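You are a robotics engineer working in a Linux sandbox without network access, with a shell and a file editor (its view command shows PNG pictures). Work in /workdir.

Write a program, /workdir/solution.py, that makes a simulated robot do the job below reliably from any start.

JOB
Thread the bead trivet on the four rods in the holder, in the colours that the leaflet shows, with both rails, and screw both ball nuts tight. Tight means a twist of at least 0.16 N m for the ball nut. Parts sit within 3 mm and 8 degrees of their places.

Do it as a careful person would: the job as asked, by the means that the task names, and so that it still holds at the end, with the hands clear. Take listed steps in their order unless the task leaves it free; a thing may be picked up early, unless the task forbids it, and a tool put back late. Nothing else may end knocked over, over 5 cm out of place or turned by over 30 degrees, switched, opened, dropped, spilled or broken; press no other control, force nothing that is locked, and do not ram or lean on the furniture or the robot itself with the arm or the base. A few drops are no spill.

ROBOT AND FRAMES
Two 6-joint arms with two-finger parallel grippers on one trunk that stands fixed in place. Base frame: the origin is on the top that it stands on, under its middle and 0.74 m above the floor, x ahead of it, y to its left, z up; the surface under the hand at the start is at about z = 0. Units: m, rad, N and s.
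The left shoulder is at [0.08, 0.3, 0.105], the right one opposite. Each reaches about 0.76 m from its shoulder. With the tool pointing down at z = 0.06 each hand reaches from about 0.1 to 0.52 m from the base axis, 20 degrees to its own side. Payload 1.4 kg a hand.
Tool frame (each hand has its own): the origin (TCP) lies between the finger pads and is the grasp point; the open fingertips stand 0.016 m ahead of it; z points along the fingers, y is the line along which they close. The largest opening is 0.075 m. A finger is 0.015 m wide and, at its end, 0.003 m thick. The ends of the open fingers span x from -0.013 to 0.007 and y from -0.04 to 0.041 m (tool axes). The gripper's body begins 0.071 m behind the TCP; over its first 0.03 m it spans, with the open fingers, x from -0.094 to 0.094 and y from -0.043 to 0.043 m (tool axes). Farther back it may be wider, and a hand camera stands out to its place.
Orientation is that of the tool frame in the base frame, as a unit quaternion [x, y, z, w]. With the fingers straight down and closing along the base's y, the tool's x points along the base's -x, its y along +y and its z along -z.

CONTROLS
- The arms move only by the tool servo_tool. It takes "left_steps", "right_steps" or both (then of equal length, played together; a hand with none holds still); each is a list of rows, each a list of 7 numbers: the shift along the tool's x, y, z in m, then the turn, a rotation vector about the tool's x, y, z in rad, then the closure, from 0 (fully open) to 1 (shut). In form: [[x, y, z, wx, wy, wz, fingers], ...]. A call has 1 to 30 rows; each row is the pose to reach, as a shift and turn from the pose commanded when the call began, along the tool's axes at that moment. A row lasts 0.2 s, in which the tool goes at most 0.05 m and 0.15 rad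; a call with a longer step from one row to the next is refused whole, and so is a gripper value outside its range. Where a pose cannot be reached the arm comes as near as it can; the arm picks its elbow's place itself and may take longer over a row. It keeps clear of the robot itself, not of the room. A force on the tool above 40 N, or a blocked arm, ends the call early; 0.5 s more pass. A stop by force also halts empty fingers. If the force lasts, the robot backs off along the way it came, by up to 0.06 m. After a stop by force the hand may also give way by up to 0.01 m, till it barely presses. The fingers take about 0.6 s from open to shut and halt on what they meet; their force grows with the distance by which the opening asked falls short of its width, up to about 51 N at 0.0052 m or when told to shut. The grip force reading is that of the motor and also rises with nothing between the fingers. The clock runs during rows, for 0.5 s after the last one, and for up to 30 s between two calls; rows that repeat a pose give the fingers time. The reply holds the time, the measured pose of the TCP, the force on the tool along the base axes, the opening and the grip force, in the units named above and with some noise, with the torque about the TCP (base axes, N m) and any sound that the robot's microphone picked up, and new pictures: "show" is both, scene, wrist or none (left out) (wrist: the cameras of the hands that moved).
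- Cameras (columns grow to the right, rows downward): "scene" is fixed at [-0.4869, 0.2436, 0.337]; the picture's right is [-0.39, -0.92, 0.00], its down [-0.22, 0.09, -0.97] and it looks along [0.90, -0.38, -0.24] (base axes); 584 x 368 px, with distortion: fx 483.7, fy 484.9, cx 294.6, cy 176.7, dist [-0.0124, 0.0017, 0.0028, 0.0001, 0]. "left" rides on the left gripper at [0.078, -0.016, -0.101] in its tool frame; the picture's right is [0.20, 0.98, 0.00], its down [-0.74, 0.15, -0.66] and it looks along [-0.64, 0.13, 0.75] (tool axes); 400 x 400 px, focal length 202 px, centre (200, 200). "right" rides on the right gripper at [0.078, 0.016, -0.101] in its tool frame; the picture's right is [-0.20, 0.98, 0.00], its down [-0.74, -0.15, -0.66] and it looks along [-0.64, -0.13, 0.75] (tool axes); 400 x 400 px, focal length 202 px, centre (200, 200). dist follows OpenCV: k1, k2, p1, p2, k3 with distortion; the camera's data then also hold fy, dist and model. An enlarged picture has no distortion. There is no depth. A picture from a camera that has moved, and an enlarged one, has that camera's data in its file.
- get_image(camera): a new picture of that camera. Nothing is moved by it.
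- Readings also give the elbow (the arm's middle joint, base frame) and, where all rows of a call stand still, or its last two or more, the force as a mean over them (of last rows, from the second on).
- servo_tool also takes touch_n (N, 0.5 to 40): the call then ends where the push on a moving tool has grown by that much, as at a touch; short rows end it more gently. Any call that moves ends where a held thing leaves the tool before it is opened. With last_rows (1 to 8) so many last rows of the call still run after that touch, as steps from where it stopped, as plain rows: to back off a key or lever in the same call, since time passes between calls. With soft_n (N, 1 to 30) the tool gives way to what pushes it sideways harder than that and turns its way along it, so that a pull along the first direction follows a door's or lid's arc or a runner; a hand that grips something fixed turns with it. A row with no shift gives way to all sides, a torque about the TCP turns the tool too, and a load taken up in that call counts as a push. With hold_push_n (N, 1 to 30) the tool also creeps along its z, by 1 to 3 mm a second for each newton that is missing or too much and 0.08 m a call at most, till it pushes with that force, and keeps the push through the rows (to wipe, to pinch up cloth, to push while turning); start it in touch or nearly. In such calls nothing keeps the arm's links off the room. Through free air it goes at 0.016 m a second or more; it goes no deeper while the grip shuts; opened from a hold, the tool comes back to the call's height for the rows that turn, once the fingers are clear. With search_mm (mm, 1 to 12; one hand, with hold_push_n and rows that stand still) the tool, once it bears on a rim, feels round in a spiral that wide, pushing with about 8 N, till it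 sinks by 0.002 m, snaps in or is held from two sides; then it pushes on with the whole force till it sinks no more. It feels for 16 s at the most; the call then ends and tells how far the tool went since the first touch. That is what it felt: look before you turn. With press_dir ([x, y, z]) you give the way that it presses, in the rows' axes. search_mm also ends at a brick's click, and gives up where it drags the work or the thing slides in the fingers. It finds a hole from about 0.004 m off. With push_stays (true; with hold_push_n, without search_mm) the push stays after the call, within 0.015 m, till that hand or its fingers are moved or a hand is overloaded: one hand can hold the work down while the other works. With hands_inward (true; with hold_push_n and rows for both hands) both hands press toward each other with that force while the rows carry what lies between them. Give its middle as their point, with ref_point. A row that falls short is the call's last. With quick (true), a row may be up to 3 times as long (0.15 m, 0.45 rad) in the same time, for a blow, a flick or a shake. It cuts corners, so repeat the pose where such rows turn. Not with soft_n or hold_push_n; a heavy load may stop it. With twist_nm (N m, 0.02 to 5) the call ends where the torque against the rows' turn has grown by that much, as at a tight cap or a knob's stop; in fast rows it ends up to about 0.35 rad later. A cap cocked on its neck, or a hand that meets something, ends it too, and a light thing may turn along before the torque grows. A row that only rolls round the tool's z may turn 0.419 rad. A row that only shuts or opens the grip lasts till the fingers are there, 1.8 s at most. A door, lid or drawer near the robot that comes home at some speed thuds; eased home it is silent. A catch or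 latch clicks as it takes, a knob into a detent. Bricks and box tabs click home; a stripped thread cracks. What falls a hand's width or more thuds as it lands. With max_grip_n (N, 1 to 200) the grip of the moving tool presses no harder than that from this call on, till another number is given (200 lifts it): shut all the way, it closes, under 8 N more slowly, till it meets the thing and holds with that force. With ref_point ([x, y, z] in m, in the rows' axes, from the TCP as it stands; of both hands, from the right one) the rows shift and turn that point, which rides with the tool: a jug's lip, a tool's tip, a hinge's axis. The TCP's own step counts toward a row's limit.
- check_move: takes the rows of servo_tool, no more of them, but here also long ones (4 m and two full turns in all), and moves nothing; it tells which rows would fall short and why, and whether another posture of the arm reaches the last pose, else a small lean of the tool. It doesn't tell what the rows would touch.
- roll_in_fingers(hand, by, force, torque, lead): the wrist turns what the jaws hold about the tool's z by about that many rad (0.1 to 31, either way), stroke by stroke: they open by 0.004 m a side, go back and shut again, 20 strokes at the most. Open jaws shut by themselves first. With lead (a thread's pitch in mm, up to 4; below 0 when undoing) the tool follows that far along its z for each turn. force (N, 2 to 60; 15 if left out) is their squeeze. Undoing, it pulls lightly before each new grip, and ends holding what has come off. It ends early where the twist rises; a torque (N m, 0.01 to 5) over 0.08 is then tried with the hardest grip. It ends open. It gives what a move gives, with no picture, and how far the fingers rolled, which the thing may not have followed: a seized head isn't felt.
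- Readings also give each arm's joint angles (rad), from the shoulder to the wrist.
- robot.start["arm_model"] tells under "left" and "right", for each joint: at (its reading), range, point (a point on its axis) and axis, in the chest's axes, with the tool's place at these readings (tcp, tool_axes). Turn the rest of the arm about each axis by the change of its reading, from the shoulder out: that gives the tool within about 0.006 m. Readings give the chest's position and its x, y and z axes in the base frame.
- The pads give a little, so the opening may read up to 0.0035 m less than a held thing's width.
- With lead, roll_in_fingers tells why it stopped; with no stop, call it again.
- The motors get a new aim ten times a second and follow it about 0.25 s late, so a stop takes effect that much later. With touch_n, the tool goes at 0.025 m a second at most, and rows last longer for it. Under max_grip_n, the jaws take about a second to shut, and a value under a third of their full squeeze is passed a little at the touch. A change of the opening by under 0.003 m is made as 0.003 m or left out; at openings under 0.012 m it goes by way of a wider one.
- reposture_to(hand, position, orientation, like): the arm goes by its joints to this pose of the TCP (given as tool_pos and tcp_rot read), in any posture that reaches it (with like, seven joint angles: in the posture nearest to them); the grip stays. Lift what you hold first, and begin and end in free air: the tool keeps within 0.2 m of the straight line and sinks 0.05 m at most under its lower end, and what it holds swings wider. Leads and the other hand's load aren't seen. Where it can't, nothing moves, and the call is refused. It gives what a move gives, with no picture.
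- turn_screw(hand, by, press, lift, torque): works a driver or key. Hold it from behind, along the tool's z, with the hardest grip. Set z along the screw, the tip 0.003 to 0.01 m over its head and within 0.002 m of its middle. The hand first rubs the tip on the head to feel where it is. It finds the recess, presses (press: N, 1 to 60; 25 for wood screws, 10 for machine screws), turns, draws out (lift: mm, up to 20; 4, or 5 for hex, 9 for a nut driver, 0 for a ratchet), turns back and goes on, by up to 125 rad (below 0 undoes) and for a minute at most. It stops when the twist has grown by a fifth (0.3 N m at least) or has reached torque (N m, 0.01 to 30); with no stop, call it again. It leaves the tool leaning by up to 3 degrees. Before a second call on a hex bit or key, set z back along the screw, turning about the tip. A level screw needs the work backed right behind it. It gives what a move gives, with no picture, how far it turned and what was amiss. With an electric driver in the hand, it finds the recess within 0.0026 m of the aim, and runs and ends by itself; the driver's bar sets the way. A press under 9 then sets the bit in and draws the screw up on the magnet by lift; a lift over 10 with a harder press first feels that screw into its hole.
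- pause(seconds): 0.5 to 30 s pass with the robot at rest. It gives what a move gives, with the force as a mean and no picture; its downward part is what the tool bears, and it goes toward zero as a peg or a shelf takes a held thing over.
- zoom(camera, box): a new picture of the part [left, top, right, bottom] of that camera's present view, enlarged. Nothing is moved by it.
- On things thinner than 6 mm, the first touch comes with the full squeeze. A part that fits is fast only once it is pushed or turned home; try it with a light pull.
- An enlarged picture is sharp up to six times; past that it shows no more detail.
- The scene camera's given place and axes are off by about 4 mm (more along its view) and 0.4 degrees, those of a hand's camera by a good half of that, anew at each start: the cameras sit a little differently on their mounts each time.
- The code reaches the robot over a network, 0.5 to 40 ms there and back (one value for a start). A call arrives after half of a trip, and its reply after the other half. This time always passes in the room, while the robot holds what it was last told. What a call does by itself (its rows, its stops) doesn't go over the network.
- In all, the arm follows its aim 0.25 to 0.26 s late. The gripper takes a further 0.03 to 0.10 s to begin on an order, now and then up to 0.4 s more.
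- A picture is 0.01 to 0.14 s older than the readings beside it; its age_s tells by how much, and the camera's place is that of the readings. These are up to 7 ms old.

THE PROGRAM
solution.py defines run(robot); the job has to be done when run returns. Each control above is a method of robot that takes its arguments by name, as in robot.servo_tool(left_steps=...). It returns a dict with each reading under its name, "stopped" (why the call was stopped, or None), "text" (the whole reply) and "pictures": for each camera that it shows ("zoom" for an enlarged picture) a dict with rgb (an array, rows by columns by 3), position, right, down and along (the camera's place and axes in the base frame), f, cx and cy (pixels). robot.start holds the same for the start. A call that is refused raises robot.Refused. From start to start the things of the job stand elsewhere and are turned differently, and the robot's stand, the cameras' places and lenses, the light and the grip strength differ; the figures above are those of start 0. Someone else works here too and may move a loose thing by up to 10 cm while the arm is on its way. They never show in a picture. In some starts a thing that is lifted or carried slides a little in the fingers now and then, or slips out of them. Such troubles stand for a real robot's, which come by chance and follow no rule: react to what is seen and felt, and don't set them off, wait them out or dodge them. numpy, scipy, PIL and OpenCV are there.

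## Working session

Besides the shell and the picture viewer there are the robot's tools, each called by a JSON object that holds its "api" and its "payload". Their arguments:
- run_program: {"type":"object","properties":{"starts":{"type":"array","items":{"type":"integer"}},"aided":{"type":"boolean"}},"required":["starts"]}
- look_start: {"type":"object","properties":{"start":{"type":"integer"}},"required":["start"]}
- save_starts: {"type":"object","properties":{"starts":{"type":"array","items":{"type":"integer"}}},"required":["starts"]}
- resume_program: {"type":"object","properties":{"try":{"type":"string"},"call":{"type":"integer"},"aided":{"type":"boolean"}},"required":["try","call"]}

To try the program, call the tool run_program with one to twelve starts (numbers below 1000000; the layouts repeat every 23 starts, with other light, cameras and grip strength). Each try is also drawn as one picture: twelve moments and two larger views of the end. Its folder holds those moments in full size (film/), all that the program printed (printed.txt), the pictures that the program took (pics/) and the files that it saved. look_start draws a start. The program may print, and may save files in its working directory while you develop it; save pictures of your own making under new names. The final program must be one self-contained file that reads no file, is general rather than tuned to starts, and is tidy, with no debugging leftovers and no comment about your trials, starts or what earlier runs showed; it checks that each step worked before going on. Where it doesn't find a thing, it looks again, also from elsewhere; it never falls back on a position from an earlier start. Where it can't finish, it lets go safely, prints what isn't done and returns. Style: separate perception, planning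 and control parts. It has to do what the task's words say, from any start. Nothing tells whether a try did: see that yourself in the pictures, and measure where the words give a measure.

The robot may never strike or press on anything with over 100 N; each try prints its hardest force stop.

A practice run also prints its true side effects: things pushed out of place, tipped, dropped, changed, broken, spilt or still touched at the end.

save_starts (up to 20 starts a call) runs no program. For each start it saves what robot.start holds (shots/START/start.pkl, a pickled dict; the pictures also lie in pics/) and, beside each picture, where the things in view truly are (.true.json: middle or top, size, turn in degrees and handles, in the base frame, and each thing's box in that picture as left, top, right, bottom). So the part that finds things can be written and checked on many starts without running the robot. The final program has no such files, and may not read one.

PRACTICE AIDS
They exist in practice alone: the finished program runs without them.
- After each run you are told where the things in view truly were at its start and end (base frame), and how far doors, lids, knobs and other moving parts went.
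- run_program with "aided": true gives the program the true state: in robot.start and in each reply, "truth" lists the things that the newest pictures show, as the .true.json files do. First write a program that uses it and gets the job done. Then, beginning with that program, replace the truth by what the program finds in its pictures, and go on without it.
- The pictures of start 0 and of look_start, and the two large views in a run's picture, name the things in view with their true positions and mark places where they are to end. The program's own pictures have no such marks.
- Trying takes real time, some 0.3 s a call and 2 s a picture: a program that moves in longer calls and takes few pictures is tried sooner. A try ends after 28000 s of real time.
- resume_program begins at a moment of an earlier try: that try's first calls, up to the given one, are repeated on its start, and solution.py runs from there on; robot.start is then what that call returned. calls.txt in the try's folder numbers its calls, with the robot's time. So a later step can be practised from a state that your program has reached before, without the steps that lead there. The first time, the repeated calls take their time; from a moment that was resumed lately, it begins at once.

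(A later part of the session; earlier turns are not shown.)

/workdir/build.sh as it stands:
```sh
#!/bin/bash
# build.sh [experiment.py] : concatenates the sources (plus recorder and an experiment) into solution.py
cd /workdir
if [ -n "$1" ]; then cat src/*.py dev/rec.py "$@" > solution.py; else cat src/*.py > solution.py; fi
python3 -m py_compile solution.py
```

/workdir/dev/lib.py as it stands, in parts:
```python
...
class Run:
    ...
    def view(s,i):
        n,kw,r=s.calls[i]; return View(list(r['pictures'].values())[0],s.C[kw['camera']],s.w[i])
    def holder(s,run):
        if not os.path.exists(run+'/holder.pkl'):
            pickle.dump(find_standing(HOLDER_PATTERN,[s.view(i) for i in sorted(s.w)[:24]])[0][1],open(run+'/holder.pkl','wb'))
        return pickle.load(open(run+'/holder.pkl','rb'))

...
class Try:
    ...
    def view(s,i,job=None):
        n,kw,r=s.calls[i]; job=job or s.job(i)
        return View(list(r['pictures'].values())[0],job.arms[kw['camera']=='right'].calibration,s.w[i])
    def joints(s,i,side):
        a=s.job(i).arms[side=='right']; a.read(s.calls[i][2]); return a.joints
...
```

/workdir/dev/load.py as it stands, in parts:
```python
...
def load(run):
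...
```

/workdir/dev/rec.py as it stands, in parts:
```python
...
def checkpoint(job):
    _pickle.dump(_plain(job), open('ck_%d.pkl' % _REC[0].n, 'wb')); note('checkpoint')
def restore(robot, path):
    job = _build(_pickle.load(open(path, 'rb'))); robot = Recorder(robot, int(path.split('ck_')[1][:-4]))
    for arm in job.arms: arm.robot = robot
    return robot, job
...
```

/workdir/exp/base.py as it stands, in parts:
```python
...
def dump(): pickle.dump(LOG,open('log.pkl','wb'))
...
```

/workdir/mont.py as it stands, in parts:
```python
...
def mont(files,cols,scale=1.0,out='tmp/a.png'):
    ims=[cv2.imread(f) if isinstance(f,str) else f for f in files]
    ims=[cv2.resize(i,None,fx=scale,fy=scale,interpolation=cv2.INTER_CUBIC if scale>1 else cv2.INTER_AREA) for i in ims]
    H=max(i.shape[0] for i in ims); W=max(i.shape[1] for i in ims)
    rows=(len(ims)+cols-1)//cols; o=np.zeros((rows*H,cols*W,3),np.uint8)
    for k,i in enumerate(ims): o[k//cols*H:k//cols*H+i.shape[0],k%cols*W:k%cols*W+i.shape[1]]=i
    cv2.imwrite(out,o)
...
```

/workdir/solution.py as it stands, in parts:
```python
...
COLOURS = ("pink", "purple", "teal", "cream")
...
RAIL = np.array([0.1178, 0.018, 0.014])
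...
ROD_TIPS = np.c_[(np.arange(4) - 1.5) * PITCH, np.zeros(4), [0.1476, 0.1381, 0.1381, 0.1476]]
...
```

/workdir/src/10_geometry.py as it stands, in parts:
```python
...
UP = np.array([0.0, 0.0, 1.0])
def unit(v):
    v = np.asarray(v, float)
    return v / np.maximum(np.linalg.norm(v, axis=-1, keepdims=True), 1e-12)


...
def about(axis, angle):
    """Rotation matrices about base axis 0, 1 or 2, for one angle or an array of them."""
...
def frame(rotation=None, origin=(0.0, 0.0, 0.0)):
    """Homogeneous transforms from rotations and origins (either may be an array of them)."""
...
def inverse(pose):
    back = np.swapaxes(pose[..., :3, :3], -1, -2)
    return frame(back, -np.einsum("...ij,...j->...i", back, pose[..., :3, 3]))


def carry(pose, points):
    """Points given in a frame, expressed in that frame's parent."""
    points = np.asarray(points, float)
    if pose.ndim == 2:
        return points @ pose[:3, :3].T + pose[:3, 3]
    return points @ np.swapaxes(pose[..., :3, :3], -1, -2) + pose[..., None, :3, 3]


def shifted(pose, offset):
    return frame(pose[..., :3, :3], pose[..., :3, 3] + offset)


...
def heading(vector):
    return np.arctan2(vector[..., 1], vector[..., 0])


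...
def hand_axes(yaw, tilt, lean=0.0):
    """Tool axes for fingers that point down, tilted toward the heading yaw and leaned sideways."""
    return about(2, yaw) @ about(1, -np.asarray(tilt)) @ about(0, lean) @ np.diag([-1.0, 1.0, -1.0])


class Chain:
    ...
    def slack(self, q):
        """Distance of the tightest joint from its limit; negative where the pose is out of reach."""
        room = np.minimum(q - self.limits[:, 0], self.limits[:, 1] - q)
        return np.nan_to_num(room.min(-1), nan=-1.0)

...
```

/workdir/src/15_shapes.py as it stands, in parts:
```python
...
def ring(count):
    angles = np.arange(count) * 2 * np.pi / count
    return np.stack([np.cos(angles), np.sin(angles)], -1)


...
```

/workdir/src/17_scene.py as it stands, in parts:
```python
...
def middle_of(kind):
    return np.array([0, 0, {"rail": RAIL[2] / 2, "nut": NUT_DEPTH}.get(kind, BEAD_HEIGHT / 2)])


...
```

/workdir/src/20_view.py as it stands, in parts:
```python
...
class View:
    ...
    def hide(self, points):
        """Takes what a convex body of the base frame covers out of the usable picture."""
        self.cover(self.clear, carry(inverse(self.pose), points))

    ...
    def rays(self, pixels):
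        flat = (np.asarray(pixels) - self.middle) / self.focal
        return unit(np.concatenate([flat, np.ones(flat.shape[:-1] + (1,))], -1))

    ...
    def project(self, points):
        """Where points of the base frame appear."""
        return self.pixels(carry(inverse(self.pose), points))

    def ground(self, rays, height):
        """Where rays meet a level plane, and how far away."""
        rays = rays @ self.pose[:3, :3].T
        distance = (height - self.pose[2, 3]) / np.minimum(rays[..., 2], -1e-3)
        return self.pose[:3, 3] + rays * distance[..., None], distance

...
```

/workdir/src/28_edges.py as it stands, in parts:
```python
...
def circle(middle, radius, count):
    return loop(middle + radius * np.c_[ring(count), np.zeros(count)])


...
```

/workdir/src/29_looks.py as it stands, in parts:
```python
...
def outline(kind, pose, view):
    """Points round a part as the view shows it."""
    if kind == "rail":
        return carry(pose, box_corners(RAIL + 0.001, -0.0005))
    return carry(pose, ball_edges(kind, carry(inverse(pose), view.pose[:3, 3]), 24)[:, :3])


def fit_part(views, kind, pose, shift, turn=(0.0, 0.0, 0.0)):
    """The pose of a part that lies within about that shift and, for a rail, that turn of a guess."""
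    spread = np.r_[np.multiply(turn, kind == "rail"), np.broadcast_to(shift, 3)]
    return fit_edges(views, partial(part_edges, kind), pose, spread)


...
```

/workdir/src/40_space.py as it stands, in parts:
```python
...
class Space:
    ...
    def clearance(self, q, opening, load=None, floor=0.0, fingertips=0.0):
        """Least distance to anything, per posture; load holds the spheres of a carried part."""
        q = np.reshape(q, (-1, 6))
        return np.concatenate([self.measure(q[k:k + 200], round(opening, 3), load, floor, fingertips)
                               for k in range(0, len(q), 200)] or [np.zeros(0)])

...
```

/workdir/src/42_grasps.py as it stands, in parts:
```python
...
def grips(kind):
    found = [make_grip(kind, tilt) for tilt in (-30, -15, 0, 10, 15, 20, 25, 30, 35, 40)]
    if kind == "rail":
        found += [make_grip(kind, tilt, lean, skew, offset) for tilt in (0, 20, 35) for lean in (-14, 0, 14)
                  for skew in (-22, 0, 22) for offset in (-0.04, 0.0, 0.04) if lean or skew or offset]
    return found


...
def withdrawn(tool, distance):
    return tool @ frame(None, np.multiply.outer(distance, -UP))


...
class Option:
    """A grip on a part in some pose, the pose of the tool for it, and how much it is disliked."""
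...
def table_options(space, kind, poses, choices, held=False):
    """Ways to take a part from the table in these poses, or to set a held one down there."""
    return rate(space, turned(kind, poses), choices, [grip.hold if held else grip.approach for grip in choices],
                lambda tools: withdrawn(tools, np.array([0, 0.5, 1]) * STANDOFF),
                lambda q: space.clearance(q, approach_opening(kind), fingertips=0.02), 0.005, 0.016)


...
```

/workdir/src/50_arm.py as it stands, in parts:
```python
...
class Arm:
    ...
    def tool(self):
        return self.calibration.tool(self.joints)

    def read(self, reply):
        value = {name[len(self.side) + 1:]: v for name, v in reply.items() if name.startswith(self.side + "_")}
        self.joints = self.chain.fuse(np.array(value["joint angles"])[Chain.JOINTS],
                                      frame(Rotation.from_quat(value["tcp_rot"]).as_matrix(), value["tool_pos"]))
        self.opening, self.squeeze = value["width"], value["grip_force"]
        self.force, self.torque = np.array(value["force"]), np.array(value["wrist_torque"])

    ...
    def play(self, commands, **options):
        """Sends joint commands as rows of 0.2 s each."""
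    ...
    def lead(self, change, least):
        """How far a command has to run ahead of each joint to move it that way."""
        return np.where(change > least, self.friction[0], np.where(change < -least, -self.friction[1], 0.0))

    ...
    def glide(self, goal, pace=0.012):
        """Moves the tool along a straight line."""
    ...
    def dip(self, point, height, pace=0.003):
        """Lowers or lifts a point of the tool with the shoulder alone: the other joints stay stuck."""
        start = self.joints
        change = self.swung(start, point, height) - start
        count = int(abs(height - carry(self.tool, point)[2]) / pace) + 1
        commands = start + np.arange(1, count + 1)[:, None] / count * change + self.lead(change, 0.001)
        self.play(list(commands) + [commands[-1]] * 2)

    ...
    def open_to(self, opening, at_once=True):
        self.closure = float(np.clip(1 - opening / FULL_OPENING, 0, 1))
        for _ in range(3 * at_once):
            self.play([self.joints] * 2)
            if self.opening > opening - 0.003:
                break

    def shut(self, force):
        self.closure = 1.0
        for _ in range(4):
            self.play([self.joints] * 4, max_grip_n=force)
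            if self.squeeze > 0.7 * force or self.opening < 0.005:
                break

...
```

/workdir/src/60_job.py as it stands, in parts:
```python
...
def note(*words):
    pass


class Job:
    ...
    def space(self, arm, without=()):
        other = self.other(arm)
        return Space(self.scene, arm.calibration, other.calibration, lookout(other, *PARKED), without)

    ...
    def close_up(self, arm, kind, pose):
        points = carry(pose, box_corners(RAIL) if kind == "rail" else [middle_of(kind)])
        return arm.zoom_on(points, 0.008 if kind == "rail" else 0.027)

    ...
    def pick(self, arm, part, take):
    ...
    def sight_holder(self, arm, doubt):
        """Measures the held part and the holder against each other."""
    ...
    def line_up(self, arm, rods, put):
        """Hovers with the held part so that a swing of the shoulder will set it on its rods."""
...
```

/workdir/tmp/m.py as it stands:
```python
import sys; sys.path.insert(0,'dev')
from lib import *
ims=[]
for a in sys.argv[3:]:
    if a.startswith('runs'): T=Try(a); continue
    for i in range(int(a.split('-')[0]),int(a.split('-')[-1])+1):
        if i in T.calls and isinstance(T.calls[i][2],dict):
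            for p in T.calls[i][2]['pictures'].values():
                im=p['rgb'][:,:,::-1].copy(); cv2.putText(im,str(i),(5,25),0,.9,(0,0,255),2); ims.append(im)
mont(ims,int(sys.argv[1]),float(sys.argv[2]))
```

```bash
cd /workdir; cat > exp/n3.py <<'E'


def arc(job,arm,rod,hold):
    yaws=np.radians(np.arange(-180,180,5)); sp=job.space(arm)
    P=job.scene.holder@frame(about(2,yaws),ROD_TIPS[rod]-.002*UP)@inverse(hold)
    q=arm.calibration.joints(P); ok=arm.chain.slack(q)>.08
    ok[ok]=sp.clearance(q[ok],.044)>.002
    k=np.argmin(ok); yaws=np.r_[yaws[k:],yaws[:k]+2*np.pi]; lab,n=ndimage.label(np.roll(ok,-k))
    best=yaws[lab==1+np.argmax(np.bincount(lab)[1:])]
    return best[-1],best[0]

def swing(arm,poses,**opt):
    Q=arm.calibration.joints(poses); C=Q+arm.lead(np.diff(np.vstack([arm.joints,Q]),axis=0),0.004)
    arm.play(list(C)+[C[-1]],**opt)

def run(robot):
    robot,job=restore(robot,'/workdir/runs/015_start11/ck_766.pkl')
    arm=job.arms[0]; rod=0
    for _ in range(6):
        opts=[(o,part) for part in job.scene.loose if part.kind=='nut' for o in table_options(job.space(arm,[part]),'nut',part.pose,[g for g in grips('nut')[4:6]])]
        o,part=min(opts,key=lambda o:o[0].cost)
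        try:
            job.pick(arm,part,o); break
        except Setback as e:
            note('!!',e)
            if arm.load: arm.load=None; job.scene.loose.append(part); arm.open_to(.048)
    checkpoint(job)
    a,b=arc(job,arm,rod,arm.load.pose); note('arc',np.degrees([a,b]))
    job.line_up(arm,[rod],Option(None,job.scene.holder@frame(about(2,a-.1),ROD_TIPS[rod]),None,0))
    checkpoint(job)
    centre=job.scene.holder@frame(None,ROD_TIPS[rod])
    def state(tag):
        L=inverse(centre)@arm.tool@hold
        note(tag,L[:3,3]*1e3,'yaw %.0f'%np.degrees(heading(L[:3,0])),'F',arm.force,'T',arm.torque*100,'w %.1f g %.0f'%(arm.opening*1e3,arm.squeeze),'lag',(arm.command-arm.joints)*1e3)
    hold=arm.load.pose
    arm.dip(arm.load.place,carry(job.scene.holder,ROD_TIPS[rod])[2]-.012); state('sunk')
    job.sight_holder(arm,.002); hold=arm.load.pose; centre=job.scene.holder@frame(None,ROD_TIPS[rod]); state('seen')
    def pose(yaw,z): return centre@frame(about(2,yaw),z*UP)@inverse(hold)
    swing(arm,pose(np.linspace(a-.1,b,20)[1:],-.007)); state('turned')
    job.sight_holder(arm,.002); hold=arm.load.pose; centre=job.scene.holder@frame(None,ROD_TIPS[rod]); state('seen'); checkpoint(job)
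    arm.load=None; centre=shifted(centre,-.003*UP)
    hold=inverse(frame(hand_axes(0,np.radians(20)),middle_of('nut')-hand_axes(0,np.radians(20))@[-.002,0,.008]))
    def peek():
        nonlocal centre
        v=job.close_up(arm,'nut',centre); f=fit_part([v],'nut',centre,.002)
        v.hide(outline('nut',f.pose,v))
        r=fit_part([v],'rail',job.scene.holder@frame(None,[0,0,.124]),.0015,(.005,.005,.01))
        L=inverse(r.pose); e,cl=carry(L,v.pose[:3,3]),carry(L,carry(f.pose,middle_of('nut'))); d=unit(cl-e); ax=np.array([ROD_TIPS[rod,0],0])
        p=e+((ax-e[:2])@d[:2])/(d[:2]@d[:2])*d
        note('   peek %.2f %.2f over rail %.1f'%(f.support,r.support,(p[2]-RAIL[2])*1e3),'moved',(f.pose[:3,3]-centre[:3,3])*1e3)
        if f.support>.6: centre=f.pose
        return p[2]-RAIL[2]
    def back(tag):
        arm.open_to(.040)
        yaw=heading((inverse(centre)@arm.tool@hold)[:3,0]); n=int(abs(a-yaw)/.12)+3
        swing(arm,pose(np.linspace(yaw,a,n)[1:],0.)); state(tag)
    for k in range(21):
        back('back %d'%k)
        if k%3==0 or k>13: peek()
        arm.shut(10)
        try:
            swing(arm,pose(np.linspace(a,b,20)[1:],-.0005),twist_nm=.1); state('turned')
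        except Setback as e:
            note('!!',e); state('stopped')
            if k>10: break
        centre=shifted(centre,-.00036*UP)
    checkpoint(job)
    for force in (6,10,15,22,32,50):
        back('back'); peek()
        arm.shut(force); state('shut %d'%force)
        last=a
        for j in range(1,8):
            try: swing(arm,pose(np.linspace(last,a-.1*j,3)[1:],-.0005))
            except Setback as e: note('!!',e); break
            last=a-.1*j; state('  step %d'%j)
    back('back'); peek(); arm.glide(withdrawn(arm.tool,.04)); checkpoint(job)
E
./build.sh exp/n3.py
```

```text
(no output)
```

{"api": "resume_program", "payload": {"try": "015_start11", "call": 766}}

```text
start 11: the program ran to its end; ended at 1148 s after 191 calls; force stops 0; side effects: none; picture: runs/022_start11/film.png
truly, at the start (base frame, m): trivet bead middle [0.188, 0.069, 0.015], turned -119.0 degrees; trivet bead middle [0.439, 0.368, 0.015], turned -143.0 degrees; trivet bead middle [0.385, 0.26, 0.015], turned -143.0 degrees; trivet bead middle [0.241, 0.163, 0.015], turned -119.0 degrees; trivet bead middle [0.471, 0.325, 0.015], turned -143.0 degrees; trivet bead middle [0.482, 0.4, 0.015], turned -143.0 degrees; trivet bead middle [0.352, 0.303, 0.015], turned -143.0 degrees; trivet bead middle [0.167, 0.142, 0.015], turned -119.0 degrees; trivet rail middle [0.652, 0.259, 0.007], turned -114.0 degrees; trivet bead middle [0.396, 0.336, 0.015], turned -143.0 degrees; trivet bead middle [0.514, 0.357, 0.015], turned -143.0 degrees; trivet bead middle [0.214, 0.116, 0.015], turned -119.0 degrees; trivet bead middle [0.115, 0.048, 0.015], turned -119.0 degrees; trivet bead middle [0.193, 0.189, 0.015], turned -119.0 degrees; trivet bead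 middle [0.141, 0.095, 0.015], turned -119.0 degrees; trivet bead middle [0.428, 0.292, 0.015], turned -143.0 degrees
truly, at the end (base frame, m): trivet bead middle [0.39, 0.114, 0.056], turned -33.0 degrees; trivet bead middle [0.428, 0.151, 0.113], turned -159.0 degrees; trivet bead middle [0.39, 0.115, 0.035], turned -132.0 degrees; trivet bead middle [0.428, 0.152, 0.035], turned -54.0 degrees; trivet bead middle [0.39, 0.114, 0.092], turned -119.0 degrees; trivet bead middle [0.409, 0.133, 0.056], turned -159.0 degrees; trivet bead middle [0.371, 0.095, 0.035], turned -139.0 degrees; trivet bead middle [0.409, 0.132, 0.092], turned -99.0 degrees; trivet rail middle [0.399, 0.123, 0.131], turned 45.0 degrees; trivet bead middle [0.37, 0.096, 0.056], turned -138.0 degrees; trivet bead middle [0.428, 0.151, 0.056], turned -157.0 degrees; trivet bead middle [0.427, 0.151, 0.092], turned -75.0 degrees; trivet bead middle [0.408, 0.133, 0.035], turned -24.0 degrees; trivet bead middle [0.409, 0.132, 0.113], turned -23.0 degrees; trivet bead middle [0.39, 0.114, 0.113], turned -46.0 degrees; trivet bead middle [0.371, 0.095, 0.113], turned -145.0 degrees
769 !! the nut part is not where it was
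886 !! the left arm was stopped: stopped in row 3 (left hand): the torque grew by the amount asked; the commanded pose is now the measured one
```

```bash
cd /workdir; cat runs/022_start11/log.txt | cut -c1-170 | grep -v "holder sup" | grep -v " back [0-9]* " | awk 'NR<22 || !/turned/ || NR>36' | sed 's/  */ /g'
```

```text
769 new nut [343. -20. 11.]
769 !! the nut part is not where it was
772 part sup 0.85 n 72 moved [-1.4 1.3 1.1 0. 0. 0. ]
774 part sup 0.82 n 72 moved [-0.5 -0. -1.1 0. 0. 0. ]
780 at [-1.2 -0. -3.6 2.2 2.9 -1.7]
781 down [-1.2 -0.2 -2.8 1.2 0.9 -2.3] [-0.9 0.5 0.1]
785 part sup 1.00 n 40 moved [1.8 0.1 1. 0. 0. 0. ]
785 held [0.3 0.1 2.3 1.7 2.1 3.1] 0.0245
785 checkpoint
785 arc [ -15. -145.]
790 part sup 0.97 n 40 moved [-0. 0. -0. 0. 0. 0.]
794 aimed [-0. -0. -0. 2.3 -1.6 2.3]
795 part sup 1.00 n 40 moved [0. 0. 0. 0. 0. 0.]
796 miss [-0.1 -0.3 -0. 2.4 -6.9 4.1]
796 checkpoint
797 sunk [ 1.1 -0.8 -3. ] yaw -21 F [-1.9 2.2 4. ] T [-1. 1. 1.] w 24.5 g 21 lag [ 0.2 38.8 0.6 2.2 -2.8 0.4]
798 part sup 0.93 n 40 moved [-0. -0. -0.1 0. 0. 0. ]
799 seen [ 1.1 -0.9 -2.4] yaw -21 F [-1.9 2.2 4. ] T [-1. 1. 1.] w 24.5 g 21 lag [ 0.2 38.8 0.6 2.2 -2.8 0.4]
800 turned [ 0.4 -0.5 -3.2] yaw -145 F [-3. 1.5 0.6] T [-1. 2. 4.] w 24.5 g 21 lag [ -1.9 25.2 -14.2 13.8 -17.5 -19.2]
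801 part sup 0.85 n 40 moved [ 0. -0.3 0.2 0. 0. 0. ]
802 seen [-1. -1.9 -4.7] yaw -144 F [-3. 1.5 0.6] T [-1. 2. 4.] w 24.5 g 21 lag [ -1.9 25.2 -14.2 13.8 -17.5 -19.2]
802 checkpoint
805 peek 0.90 0.79 over rail 17.7 moved [ 0. -1.3 -1.1]
819 peek 0.97 0.73 over rail 16.3 moved [-0. -0.4 0.3]
832 peek 0.94 0.76 over rail 15.3 moved [ 0.3 -0. 0.1]
846 peek 0.99 0.81 over rail 13.5 moved [-0.3 0.2 -0. ]
852 turned [-0.9 -0.6 0.5] yaw -145 F [-2. 1. -0.4] T [4. 3. 5.] w 24.8 g 12 lag [ -3.8 19.5 -17.7 15.3 -14.7 -21. ]
856 turned [-0.8 -0.2 0.2] yaw -145 F [-1.9 0.8 -1.1] T [-1. -2. 3.] w 24.8 g 12 lag [ -4.9 17.8 -16.3 12.5 -18. -19.6]
859 peek 1.00 0.84 over rail 12.4 moved [-0.1 -0.3 0. ]
861 turned [-0.7 -0.6 1.1] yaw -145 F [-2.2 0.9 0.4] T [ 0. -4. 5.] w 25.2 g 8 lag [ -4.5 18.2 -13.4 11.8 -17. -20.7]
865 turned [-0.4 -0. 0.7] yaw -145 F [-1.7 1.1 0.4] T [-1. -3. 2.] w 25.2 g 14 lag [ -4.8 18. -14. 10. -19.5 -18.1]
868 peek 0.97 0.82 over rail 11.6 moved [ 0.2 -0. -0.2]
870 turned [-1. -0.2 -0.3] yaw -145 F [-1.8 1. 1. ] T [1. 1. 5.] w 24.8 g 14 lag [ -4.3 12.9 -11.2 7. -15.6 -17.4]
873 peek 0.99 0.84 over rail 11.5 moved [-0.2 0. 0.2]
875 turned [-0.9 -0.6 0. ] yaw -145 F [-1.5 1.1 -0.2] T [ 0. -4. 14.] w 25.2 g 13 lag [ -3.5 18.3 -17.8 15.3 -13.8 -20.3]
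878 peek 0.99 0.89 over rail 11.4 moved [ 0.1 -0.1 0.1]
880 turned [-1.5 -0.9 -0.7] yaw -144 F [-1.2 0.9 -0.8] T [-1. 0. 5.] w 25.2 g 7 lag [ -5.5 17.3 -19.6 18.1 -14.8 -24.7]
883 peek 0.97 0.91 over rail 11.4 moved [-0.1 0.1 0.4]
886 !! the left arm was stopped: stopped in row 3 (left hand): the torque grew by the amount asked; the commanded pose is now the measured one
886 stopped [2.5 1. 0.4] yaw -22 F [-0.2 -0.3 0.1] T [-1. -2. 5.] w 25.2 g 12 lag [ 0.8 -0.1 1.4 -7.3 -2.1 -18.8]
886 checkpoint
888 back [1.6 0.1 0.4] yaw -15 F [-2. 2.2 -1. ] T [-4. -4. -3.] w 40.1 g 0 lag [ 4.1 17.2 -17.1 13. 11.8 18.1]
889 peek 0.97 0.90 over rail 11.4 moved [-0. 0.1 -0.2]
890 shut 6 [1.6 0.2 0.7] yaw -15 F [ 0.1 0. -0.3] T [ 1. 1. -3.] w 25.2 g 7 lag [ 0.7 0.5 0.1 -1. 1. -1.7]
891 step 1 [ 1.7 -1.3 0.4] yaw -20 F [ 2. -0.9 2.2] T [-1. -4. 3.] w 25.2 g 7 lag [ 3. -16.7 15.5 -8.8 -14.5 -15.2]
892 step 2 [ 1.7 -0.9 0.4] yaw -26 F [ 2.3 -0.8 1.9] T [5. 0. 9.] w 25.2 g 7 lag [ 1.4 -21.7 22.3 -16.8 -18. -15.6]
893 step 3 [ 1.1 -0.7 0.1] yaw -32 F [ 1.1 -1. 1.4] T [1. 0. 8.] w 25.5 g 8 lag [ -1.3 -19. 17. -13.8 -21. -18.3]
894 step 4 [ 1.8 -1.2 -0. ] yaw -37 F [0.6 0.6 1.6] T [ 2. -2. 6.] w 25.2 g 8 lag [ -2.9 -18.1 14.7 -9. -27.3 -17.7]
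895 step 5 [ 2.4 -2. 0.2] yaw -43 F [ 1.5 -0.6 2.1] T [ 6. -2. 7.] w 25.2 g 7 lag [ -3. -17.7 14.3 -4.7 -29.4 -13.8]
896 step 6 [ 2.4 -1.5 0.1] yaw -49 F [ 1.7 -1.1 1.7] T [1. 2. 7.] w 25.2 g 6 lag [ -1.5 -18.8 15.9 -8. -27.6 -16.1]
897 step 7 [ 1.6 -1.1 -0. ] yaw -55 F [ 2. -1.7 1.9] T [4. 1. 7.] w 25.2 g 8 lag [ -3.7 -17.8 14.5 -8.8 -27.9 -16. ]
899 back [1.8 0.5 0.7] yaw -15 F [-0.8 0.9 -0.4] T [-2. 3. -4.] w 40.1 g 0 lag [ 5.4 12.5 -8.8 3.3 12.6 13.5]
900 peek 0.97 0.87 over rail 11.4 moved [ 0.1 -0. 0.2]
901 shut 10 [1.9 0.5 0.8] yaw -14 F [-0.6 0.2 1.3] T [5. 2. 3.] w 24.8 g 14 lag [ 1.1 1.2 -0.9 0.5 0.4 -6.2]
902 step 1 [ 2. -0.9 0.6] yaw -20 F [ 1.3 -1.1 1.2] T [ 3. 2. 10.] w 24.8 g 14 lag [ 3.8 -12.2 9.9 -4.9 -14.5 -14.9]
903 step 2 [ 1.9 -0.8 0.3] yaw -26 F [ 0.7 -0.7 0.2] T [ 0. -1. 13.] w 24.8 g 14 lag [ 1.8 -19.9 19.5 -15.3 -19.1 -21.1]
904 step 3 [ 0.7 -0.7 0.4] yaw -32 F [ 1.1 -0.9 2. ] T [ 1. 1. 11.] w 25.2 g 12 lag [ -2.5 -14.3 11.9 -9.6 -21.8 -21.7]
905 step 4 [ 1.6 -1.1 0.1] yaw -37 F [ 2. -1.3 2.7] T [ 2. -1. 8.] w 25.2 g 12 lag [ -0. -18.7 16.8 -11.1 -20.4 -15.3]
906 step 5 [ 2.1 -1.7 0.2] yaw -43 F [ 1. -0.8 1.2] T [ 4. 2. 11.] w 25.2 g 11 lag [ -1.2 -23.7 23.5 -14.4 -24.6 -12.7]
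907 step 6 [ 2. -1.4 0.5] yaw -49 F [ 1.7 -1.9 1. ] T [ 2. -4. 7.] w 24.8 g 11 lag [ -1.7 -16.3 14.3 -7.3 -26.3 -18.8]
908 step 7 [ 1.5 -1.3 0.4] yaw -55 F [ 2.1 -1. 2.4] T [-1. -5. 11.] w 25.2 g 11 lag [ -2.4 -18.3 16.9 -10.4 -25. -17.6]
910 back [0.8 1. 0.7] yaw -15 F [-2.5 1.6 -2.6] T [-1. 0. -5.] w 40.1 g 0 lag [ 3.6 13.5 -10. 1.9 13.5 11.5]
911 peek 0.96 0.90 over rail 11.4 moved [-0.1 -0.2 -0. ]
912 shut 15 [1.4 1.1 1. ] yaw -14 F [ 0.8 -1. 1.5] T [ 2. 0. -1.] w 24.8 g 14 lag [ 0.9 1.3 -0.6 -0.1 -0.8 -5.1]
913 step 1 [ 1.5 -0.5 0.9] yaw -20 F [ 2.4 -1.3 1. ] T [-1. -2. 13.] w 24.8 g 14 lag [ 1.8 -12.4 11.3 -9.6 -17.7 -24.7]
914 step 2 [ 1.5 -0.7 0.7] yaw -26 F [ 2.3 -1. 1.2] T [ 4. -2. 15.] w 24.8 g 14 lag [ 0.3 -19.8 20.8 -17.2 -20.2 -22.6]
915 step 3 [ 1.6 -0.6 0.6] yaw -31 F [ 2.7 -1.7 1.4] T [3. 0. 9.] w 25.2 g 15 lag [ -0.7 -16.5 15.6 -12.7 -23.1 -21.6]
916 step 4 [ 1.6 -0.8 0.5] yaw -37 F [ 1.8 -0.8 1.2] T [0. 3. 7.] w 25.2 g 15 lag [ -1.5 -18.1 17.3 -12.7 -24. -16.2]
917 step 5 [ 2. -0.9 0.5] yaw -43 F [ 2.1 -0.1 2. ] T [-1. 0. 9.] w 24.8 g 14 lag [ -3.1 -9.9 5.4 -1.1 -29.5 -18.1]
918 step 6 [ 2. -1.5 0.5] yaw -49 F [ 1.8 -0.1 0.8] T [ 3. 1. 11.] w 24.8 g 14 lag [ -0.7 -13.7 10.6 -3.4 -24.3 -19.1]
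919 step 7 [ 1.7 -1.1 0.3] yaw -54 F [ 2.2 -1.8 1. ] T [ 2. -1. 11.] w 24.8 g 15 lag [ -1.3 -13.3 9.6 -4.2 -24.4 -18.8]
921 back [1.7 0.9 1. ] yaw -15 F [-0.6 0.2 -0.6] T [-1. 1. -2.] w 39.8 g 0 lag [ 6.6 17.6 -14.6 8.1 15.3 17.1]
922 peek 0.97 0.89 over rail 11.4 moved [-0.3 0.1 -0. ]
924 shut 22 [2.2 0.4 1.2] yaw -14 F [ 0.5 -0.2 0.6] T [ 0. 6. -1.] w 24.8 g 18 lag [-0.2 -0.3 0.2 -0.4 -0.3 -1. ]
925 step 1 [ 1.9 -1. 1.1] yaw -20 F [ 2.1 -0.2 1.9] T [ 3. -1. 10.] w 24.8 g 18 lag [ 3.2 -11.9 11.2 -6.5 -15.8 -21.2]
926 step 2 [ 1.7 -1.3 0.8] yaw -26 F [ 1.5 -1.3 3.1] T [ 1. -1. 18.] w 24.8 g 18 lag [ 1.1 -14.6 13.8 -8.4 -19.6 -24.5]
927 step 3 [ 1.7 -0.9 0.8] yaw -31 F [ 1.4 -0.8 2.8] T [ 1. -1. 15.] w 25.2 g 19 lag [ 1.1 -17.5 17.7 -13.7 -20.2 -25.1]
928 step 4 [ 1.7 -0.8 0.7] yaw -37 F [ 1.7 -1.5 1.4] T [ 1. -3. 6.] w 24.8 g 19 lag [ -1.3 -14. 12.1 -8.2 -24.5 -19.6]
929 step 5 [ 1.7 -1. 0.8] yaw -43 F [ 2. -1.2 1.7] T [ 0. -1. 8.] w 24.8 g 18 lag [ -3.8 -15.9 15.1 -10.2 -29.6 -20.6]
930 step 6 [ 1.7 -1.4 1. ] yaw -49 F [ 2.8 -1. 1.3] T [ 1. 0. 16.] w 24.8 g 18 lag [ -5. -15.9 15.6 -9.1 -32.7 -24.1]
931 step 7 [ 1.4 -1.2 0.8] yaw -54 F [ 1.8 -0.8 1.3] T [ 5. 0. 15.] w 24.8 g 19 lag [ -4.9 -15. 13.9 -8.3 -31.1 -24.4]
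933 back [0.7 0.9 0.6] yaw -15 F [-0.4 0.4 -1.1] T [-2. 0. -7.] w 39.8 g 0 lag [ 0.8 19.5 -19.2 10.3 8.6 10.9]
934 peek 0.97 0.91 over rail 11.4 moved [ 0.1 0.1 -0.1]
935 shut 32 [0.8 0.9 1. ] yaw -15 F [ 0.6 -0.2 1. ] T [ 1. 1. -1.] w 24.8 g 29 lag [ 1.6 1. -0.1 0.2 1.6 -0.2]
936 step 1 [ 0.8 -0.3 0.8] yaw -20 F [ 1.5 -2.2 3.1] T [ 4. 5. 17.] w 24.5 g 28 lag [ -0.8 -11.7 10.1 -10.4 -19.9 -30.2]
937 step 2 [ 2.2 -1. 1. ] yaw -25 F [ 2.8 -1.9 2.6] T [ 5. 2. 24.] w 24.8 g 29 lag [ 0.6 -9. 6.6 -3.7 -24.3 -31.2]
938 step 3 [ 1.5 -1.2 0.9] yaw -31 F [ 1.7 -2. 2.4] T [ 0. -3. 22.] w 24.8 g 29 lag [ -1.5 -17.3 17.5 -13.3 -25.2 -30.9]
939 step 4 [ 1.7 -0.9 0.8] yaw -37 F [ 2.5 -0.9 1.6] T [ 1. 2. 17.] w 24.8 g 30 lag [ -2.2 -15.2 14.2 -9.9 -26.9 -22.7]
940 step 5 [ 2.4 -1.4 0.7] yaw -43 F [ 2.7 -0.4 2. ] T [ 3. -1. 13.] w 24.5 g 29 lag [ -0.9 -13.3 11. -4.5 -27.3 -22.3]
941 step 6 [ 1.9 -1.8 0.7] yaw -48 F [ 1.2 -0.9 0.2] T [-2. -3. 18.] w 24.5 g 29 lag [ -3.4 -11.1 7.4 -0.6 -31.4 -30.9]
942 step 7 [ 1. -1.8 0.7] yaw -54 F [ 1.7 -0.6 1.4] T [ 5. 0. 23.] w 24.8 g 29 lag [ -3.8 -15.2 13.3 -6.3 -27.6 -31. ]
944 back [1.2 1. 1.5] yaw -15 F [-1.6 1.9 -1. ] T [-2. 3. -5.] w 39.8 g 0 lag [ 4.2 13.4 -6.9 -0.3 13. 12.1]
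945 peek 0.97 0.89 over rail 11.4 moved [-0. -0. 0.1]
946 shut 50 [1. 1.1 1.8] yaw -15 F [ 1.5 -0.9 0.5] T [-1. -1. 2.] w 24.5 g 47 lag [ 0.9 0.8 0.6 -1.8 2. -3.9]
947 step 1 [1.1 0.7 1.8] yaw -19 F [ 1.8 -1.6 2.5] T [ 3. 4. 20.] w 24.5 g 46 lag [ 2.4 -9.3 11.2 -15. -16. -32.4]
948 step 2 [ 1.3 -0.8 1.6] yaw -24 F [ 1.5 -1.4 3.5] T [ 2. 6. 32.] w 24.5 g 47 lag [ -0.5 -12.1 13.5 -13.4 -24.2 -47.4]
949 step 3 [ 1. -1.2 1.4] yaw -30 F [ 2.3 -1.6 2.3] T [ 2. 5. 35.] w 24.5 g 48 lag [ -2.4 -11.2 11.3 -10.4 -27.8 -52. ]
950 step 4 [ 0.5 -1.3 1.4] yaw -36 F [ 1.9 -0.8 1.7] T [-2. 0. 31.] w 24.8 g 48 lag [ -3.5 -13.9 15. -12.1 -25.9 -42.5]
951 step 5 [ 1.9 -1.3 1.3] yaw -42 F [ 2.2 -1.4 2.4] T [-2. -1. 20.] w 24.5 g 47 lag [ -1.9 -17.8 19.7 -14.1 -28.8 -32. ]
952 step 6 [ 1.8 -1.6 1.3] yaw -48 F [ 1.8 -1.4 1.7] T [ 1. 2. 26.] w 24.5 g 46 lag [ -2.1 -11.2 10.4 -4.2 -29.5 -35.9]
953 step 7 [ 0.8 -1.8 1.3] yaw -53 F [ 2.3 -0.7 2.2] T [ 1. 4. 36.] w 24.5 g 47 lag [ -4.6 -14.5 15.2 -9.4 -32. -48.6]
955 back [-0.2 1.1 0.4] yaw -15 F [-1.8 1.2 -1.8] T [-2. -1. -2.] w 40.5 g 0 lag [ 3.9 19. -18.3 8.9 19.7 15.5]
956 peek 0.99 0.87 over rail 11.4 moved [0.3 0.3 0. ]
957 checkpoint
```

```bash
cd /workdir
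grep -n "held" runs/015_start0/log.txt runs/015_start7/log.txt | cut -c1-130 | tail -14; python3 tmp/m.py 4 1 runs/015_start0 266 runs/015_start7 53 runs/015_start11 47 56 82 88 379 385
```

```text
runs/015_start0/log.txt:10:55   held [-0.3  0.1  0.8 -2.4 -1.5 -3.1] 0.0238
runs/015_start0/log.txt:41:95   held [-1.8  0.   0.3 -4.6 -6.1 -2. ] 0.0234
runs/015_start0/log.txt:71:140   held [-1.4 -0.1 -0.8  3.1 -4.8 -4.3] 0.0238
runs/015_start0/log.txt:99:187   held [-0.3  0.1  1.  -5.3 -0.7 -2.5] 0.0238
runs/015_start0/log.txt:130:227   held [-2.1  0.1  0.  -2.6 -6.7 -0.6] 0.0238
runs/015_start0/log.txt:160:266   held [-1.7  0.1  2.  -1.8 -3.2 -3.8] 0.0238
runs/015_start7/log.txt:10:53   held [-2.1  0.2 -2.2  5.9 -4.1 -3. ] 0.0238
```

View /workdir/tmp/a.png

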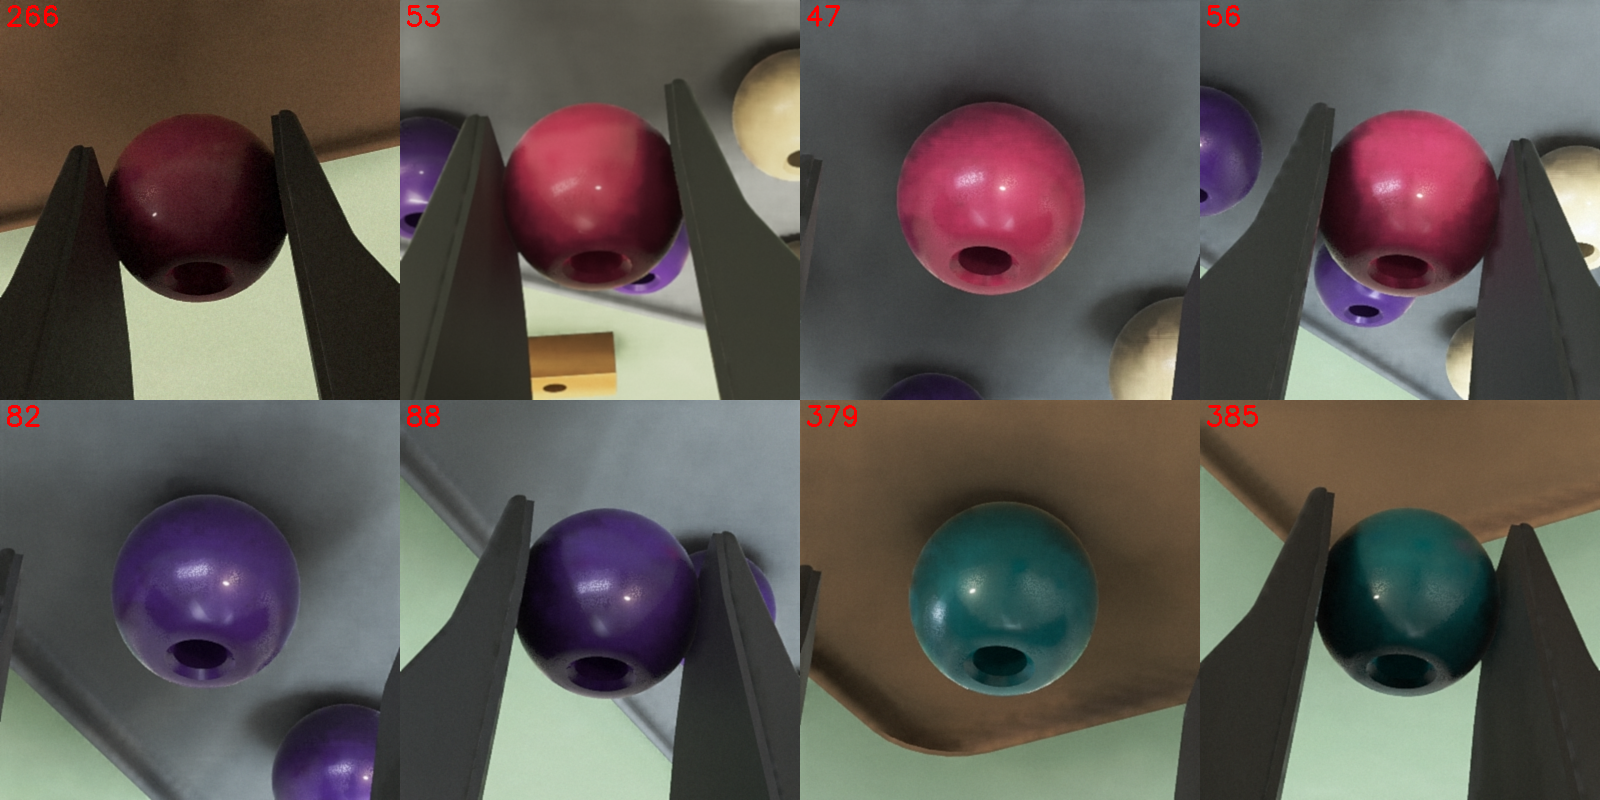

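```bash
cd /workdir; cat > tmp/hole.py <<'E'
from dev.lib import *
import dev.lib as L_
np.set_printoptions(precision=1,linewidth=250)
# collect close-ups with fitted beads
D=[]
for run in ('015_start11','015_start2','015_start0','015_start7','013_start0'):
    T=Try('/workdir/runs/'+run); log=open(T.run+'/log.txt').read().split('\n'); kind=None
    for l,nx in zip(log,log[1:]):
        if '==' in l: kind=l.split()[2]; held=False
        if 'down [' in l: held=True
        if 'part sup' in l and kind in COLOURS:
            i=int(l.split()[0])
            if i not in T.w: continue
            v=T.view(i); tool=v.pose@inverse(v.calibration.mount)
            if held: c=carry(tool,[-.002,0,.011])
            else:
                r=v.rays(v.size/2); c=v.ground(r,.015)[0]
            f=fit_part([v],kind,frame(None,c-middle_of(kind)),.004)
            if v.focal<700 and (run,) and i%3 and not (run=='015_start7' or (run=='015_start0' and i>266)): continue
            D.append((run,i,kind,held,v.rgb,v.focal,v.middle,v.pose,f.pose,f.support,carry(inverse(tool),carry(f.pose,middle_of(kind))),tool,v.clear))
pickle.dump(D,open('tmp/holes.pkl','wb')); print(len(D))
E
python3 tmp/hole.py; cat > tmp/t.py <<'E'
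from dev.lib import *
D=pickle.load(open('tmp/holes.pkl','rb')); ims=[]
def mk(d):
    v=object.__new__(View); v.rgb,v.focal,v.middle,v.pose=d[4:8]; v.clear=d[12]; v.size=np.array(v.rgb.shape[1::-1]); return v
for d in D:
    if (d[0]=='015_start7' and d[1]>50) or (d[0]=='015_start0' and d[1]>260):
        v=mk(d); c=carry(d[8],middle_of('pink')); u=v.project(c); r=v.focal*.018/np.linalg.norm(c-v.pose[:3,3]); k=130/r
        im=cv2.warpAffine((v.rgb[:,:,::-1]**.6*255).astype(np.uint8),np.array([[k,0,130-k*(u[0]-.5)],[0,k,130-k*(u[1]-.5)]]),(260,260),flags=cv2.INTER_CUBIC)
        for rad,h,col in ((.0036,.0098,(0,255,0)),(.005,.011,(255,0,0))):
            for p in v.project(c+np.c_[ring(12)*rad,np.full(12,h)]): cv2.circle(im,tuple(((p-u)*k+130).round().astype(int)),1,col,-1)
        cv2.putText(im,'%d %s'%(d[1],np.round(d[10]*1e3,1)),(2,14),0,.45,(0,255,255)); ims.append(im)
mont(ims[:18],6,1)
E
python3 tmp/t.py
```

```text
260
```

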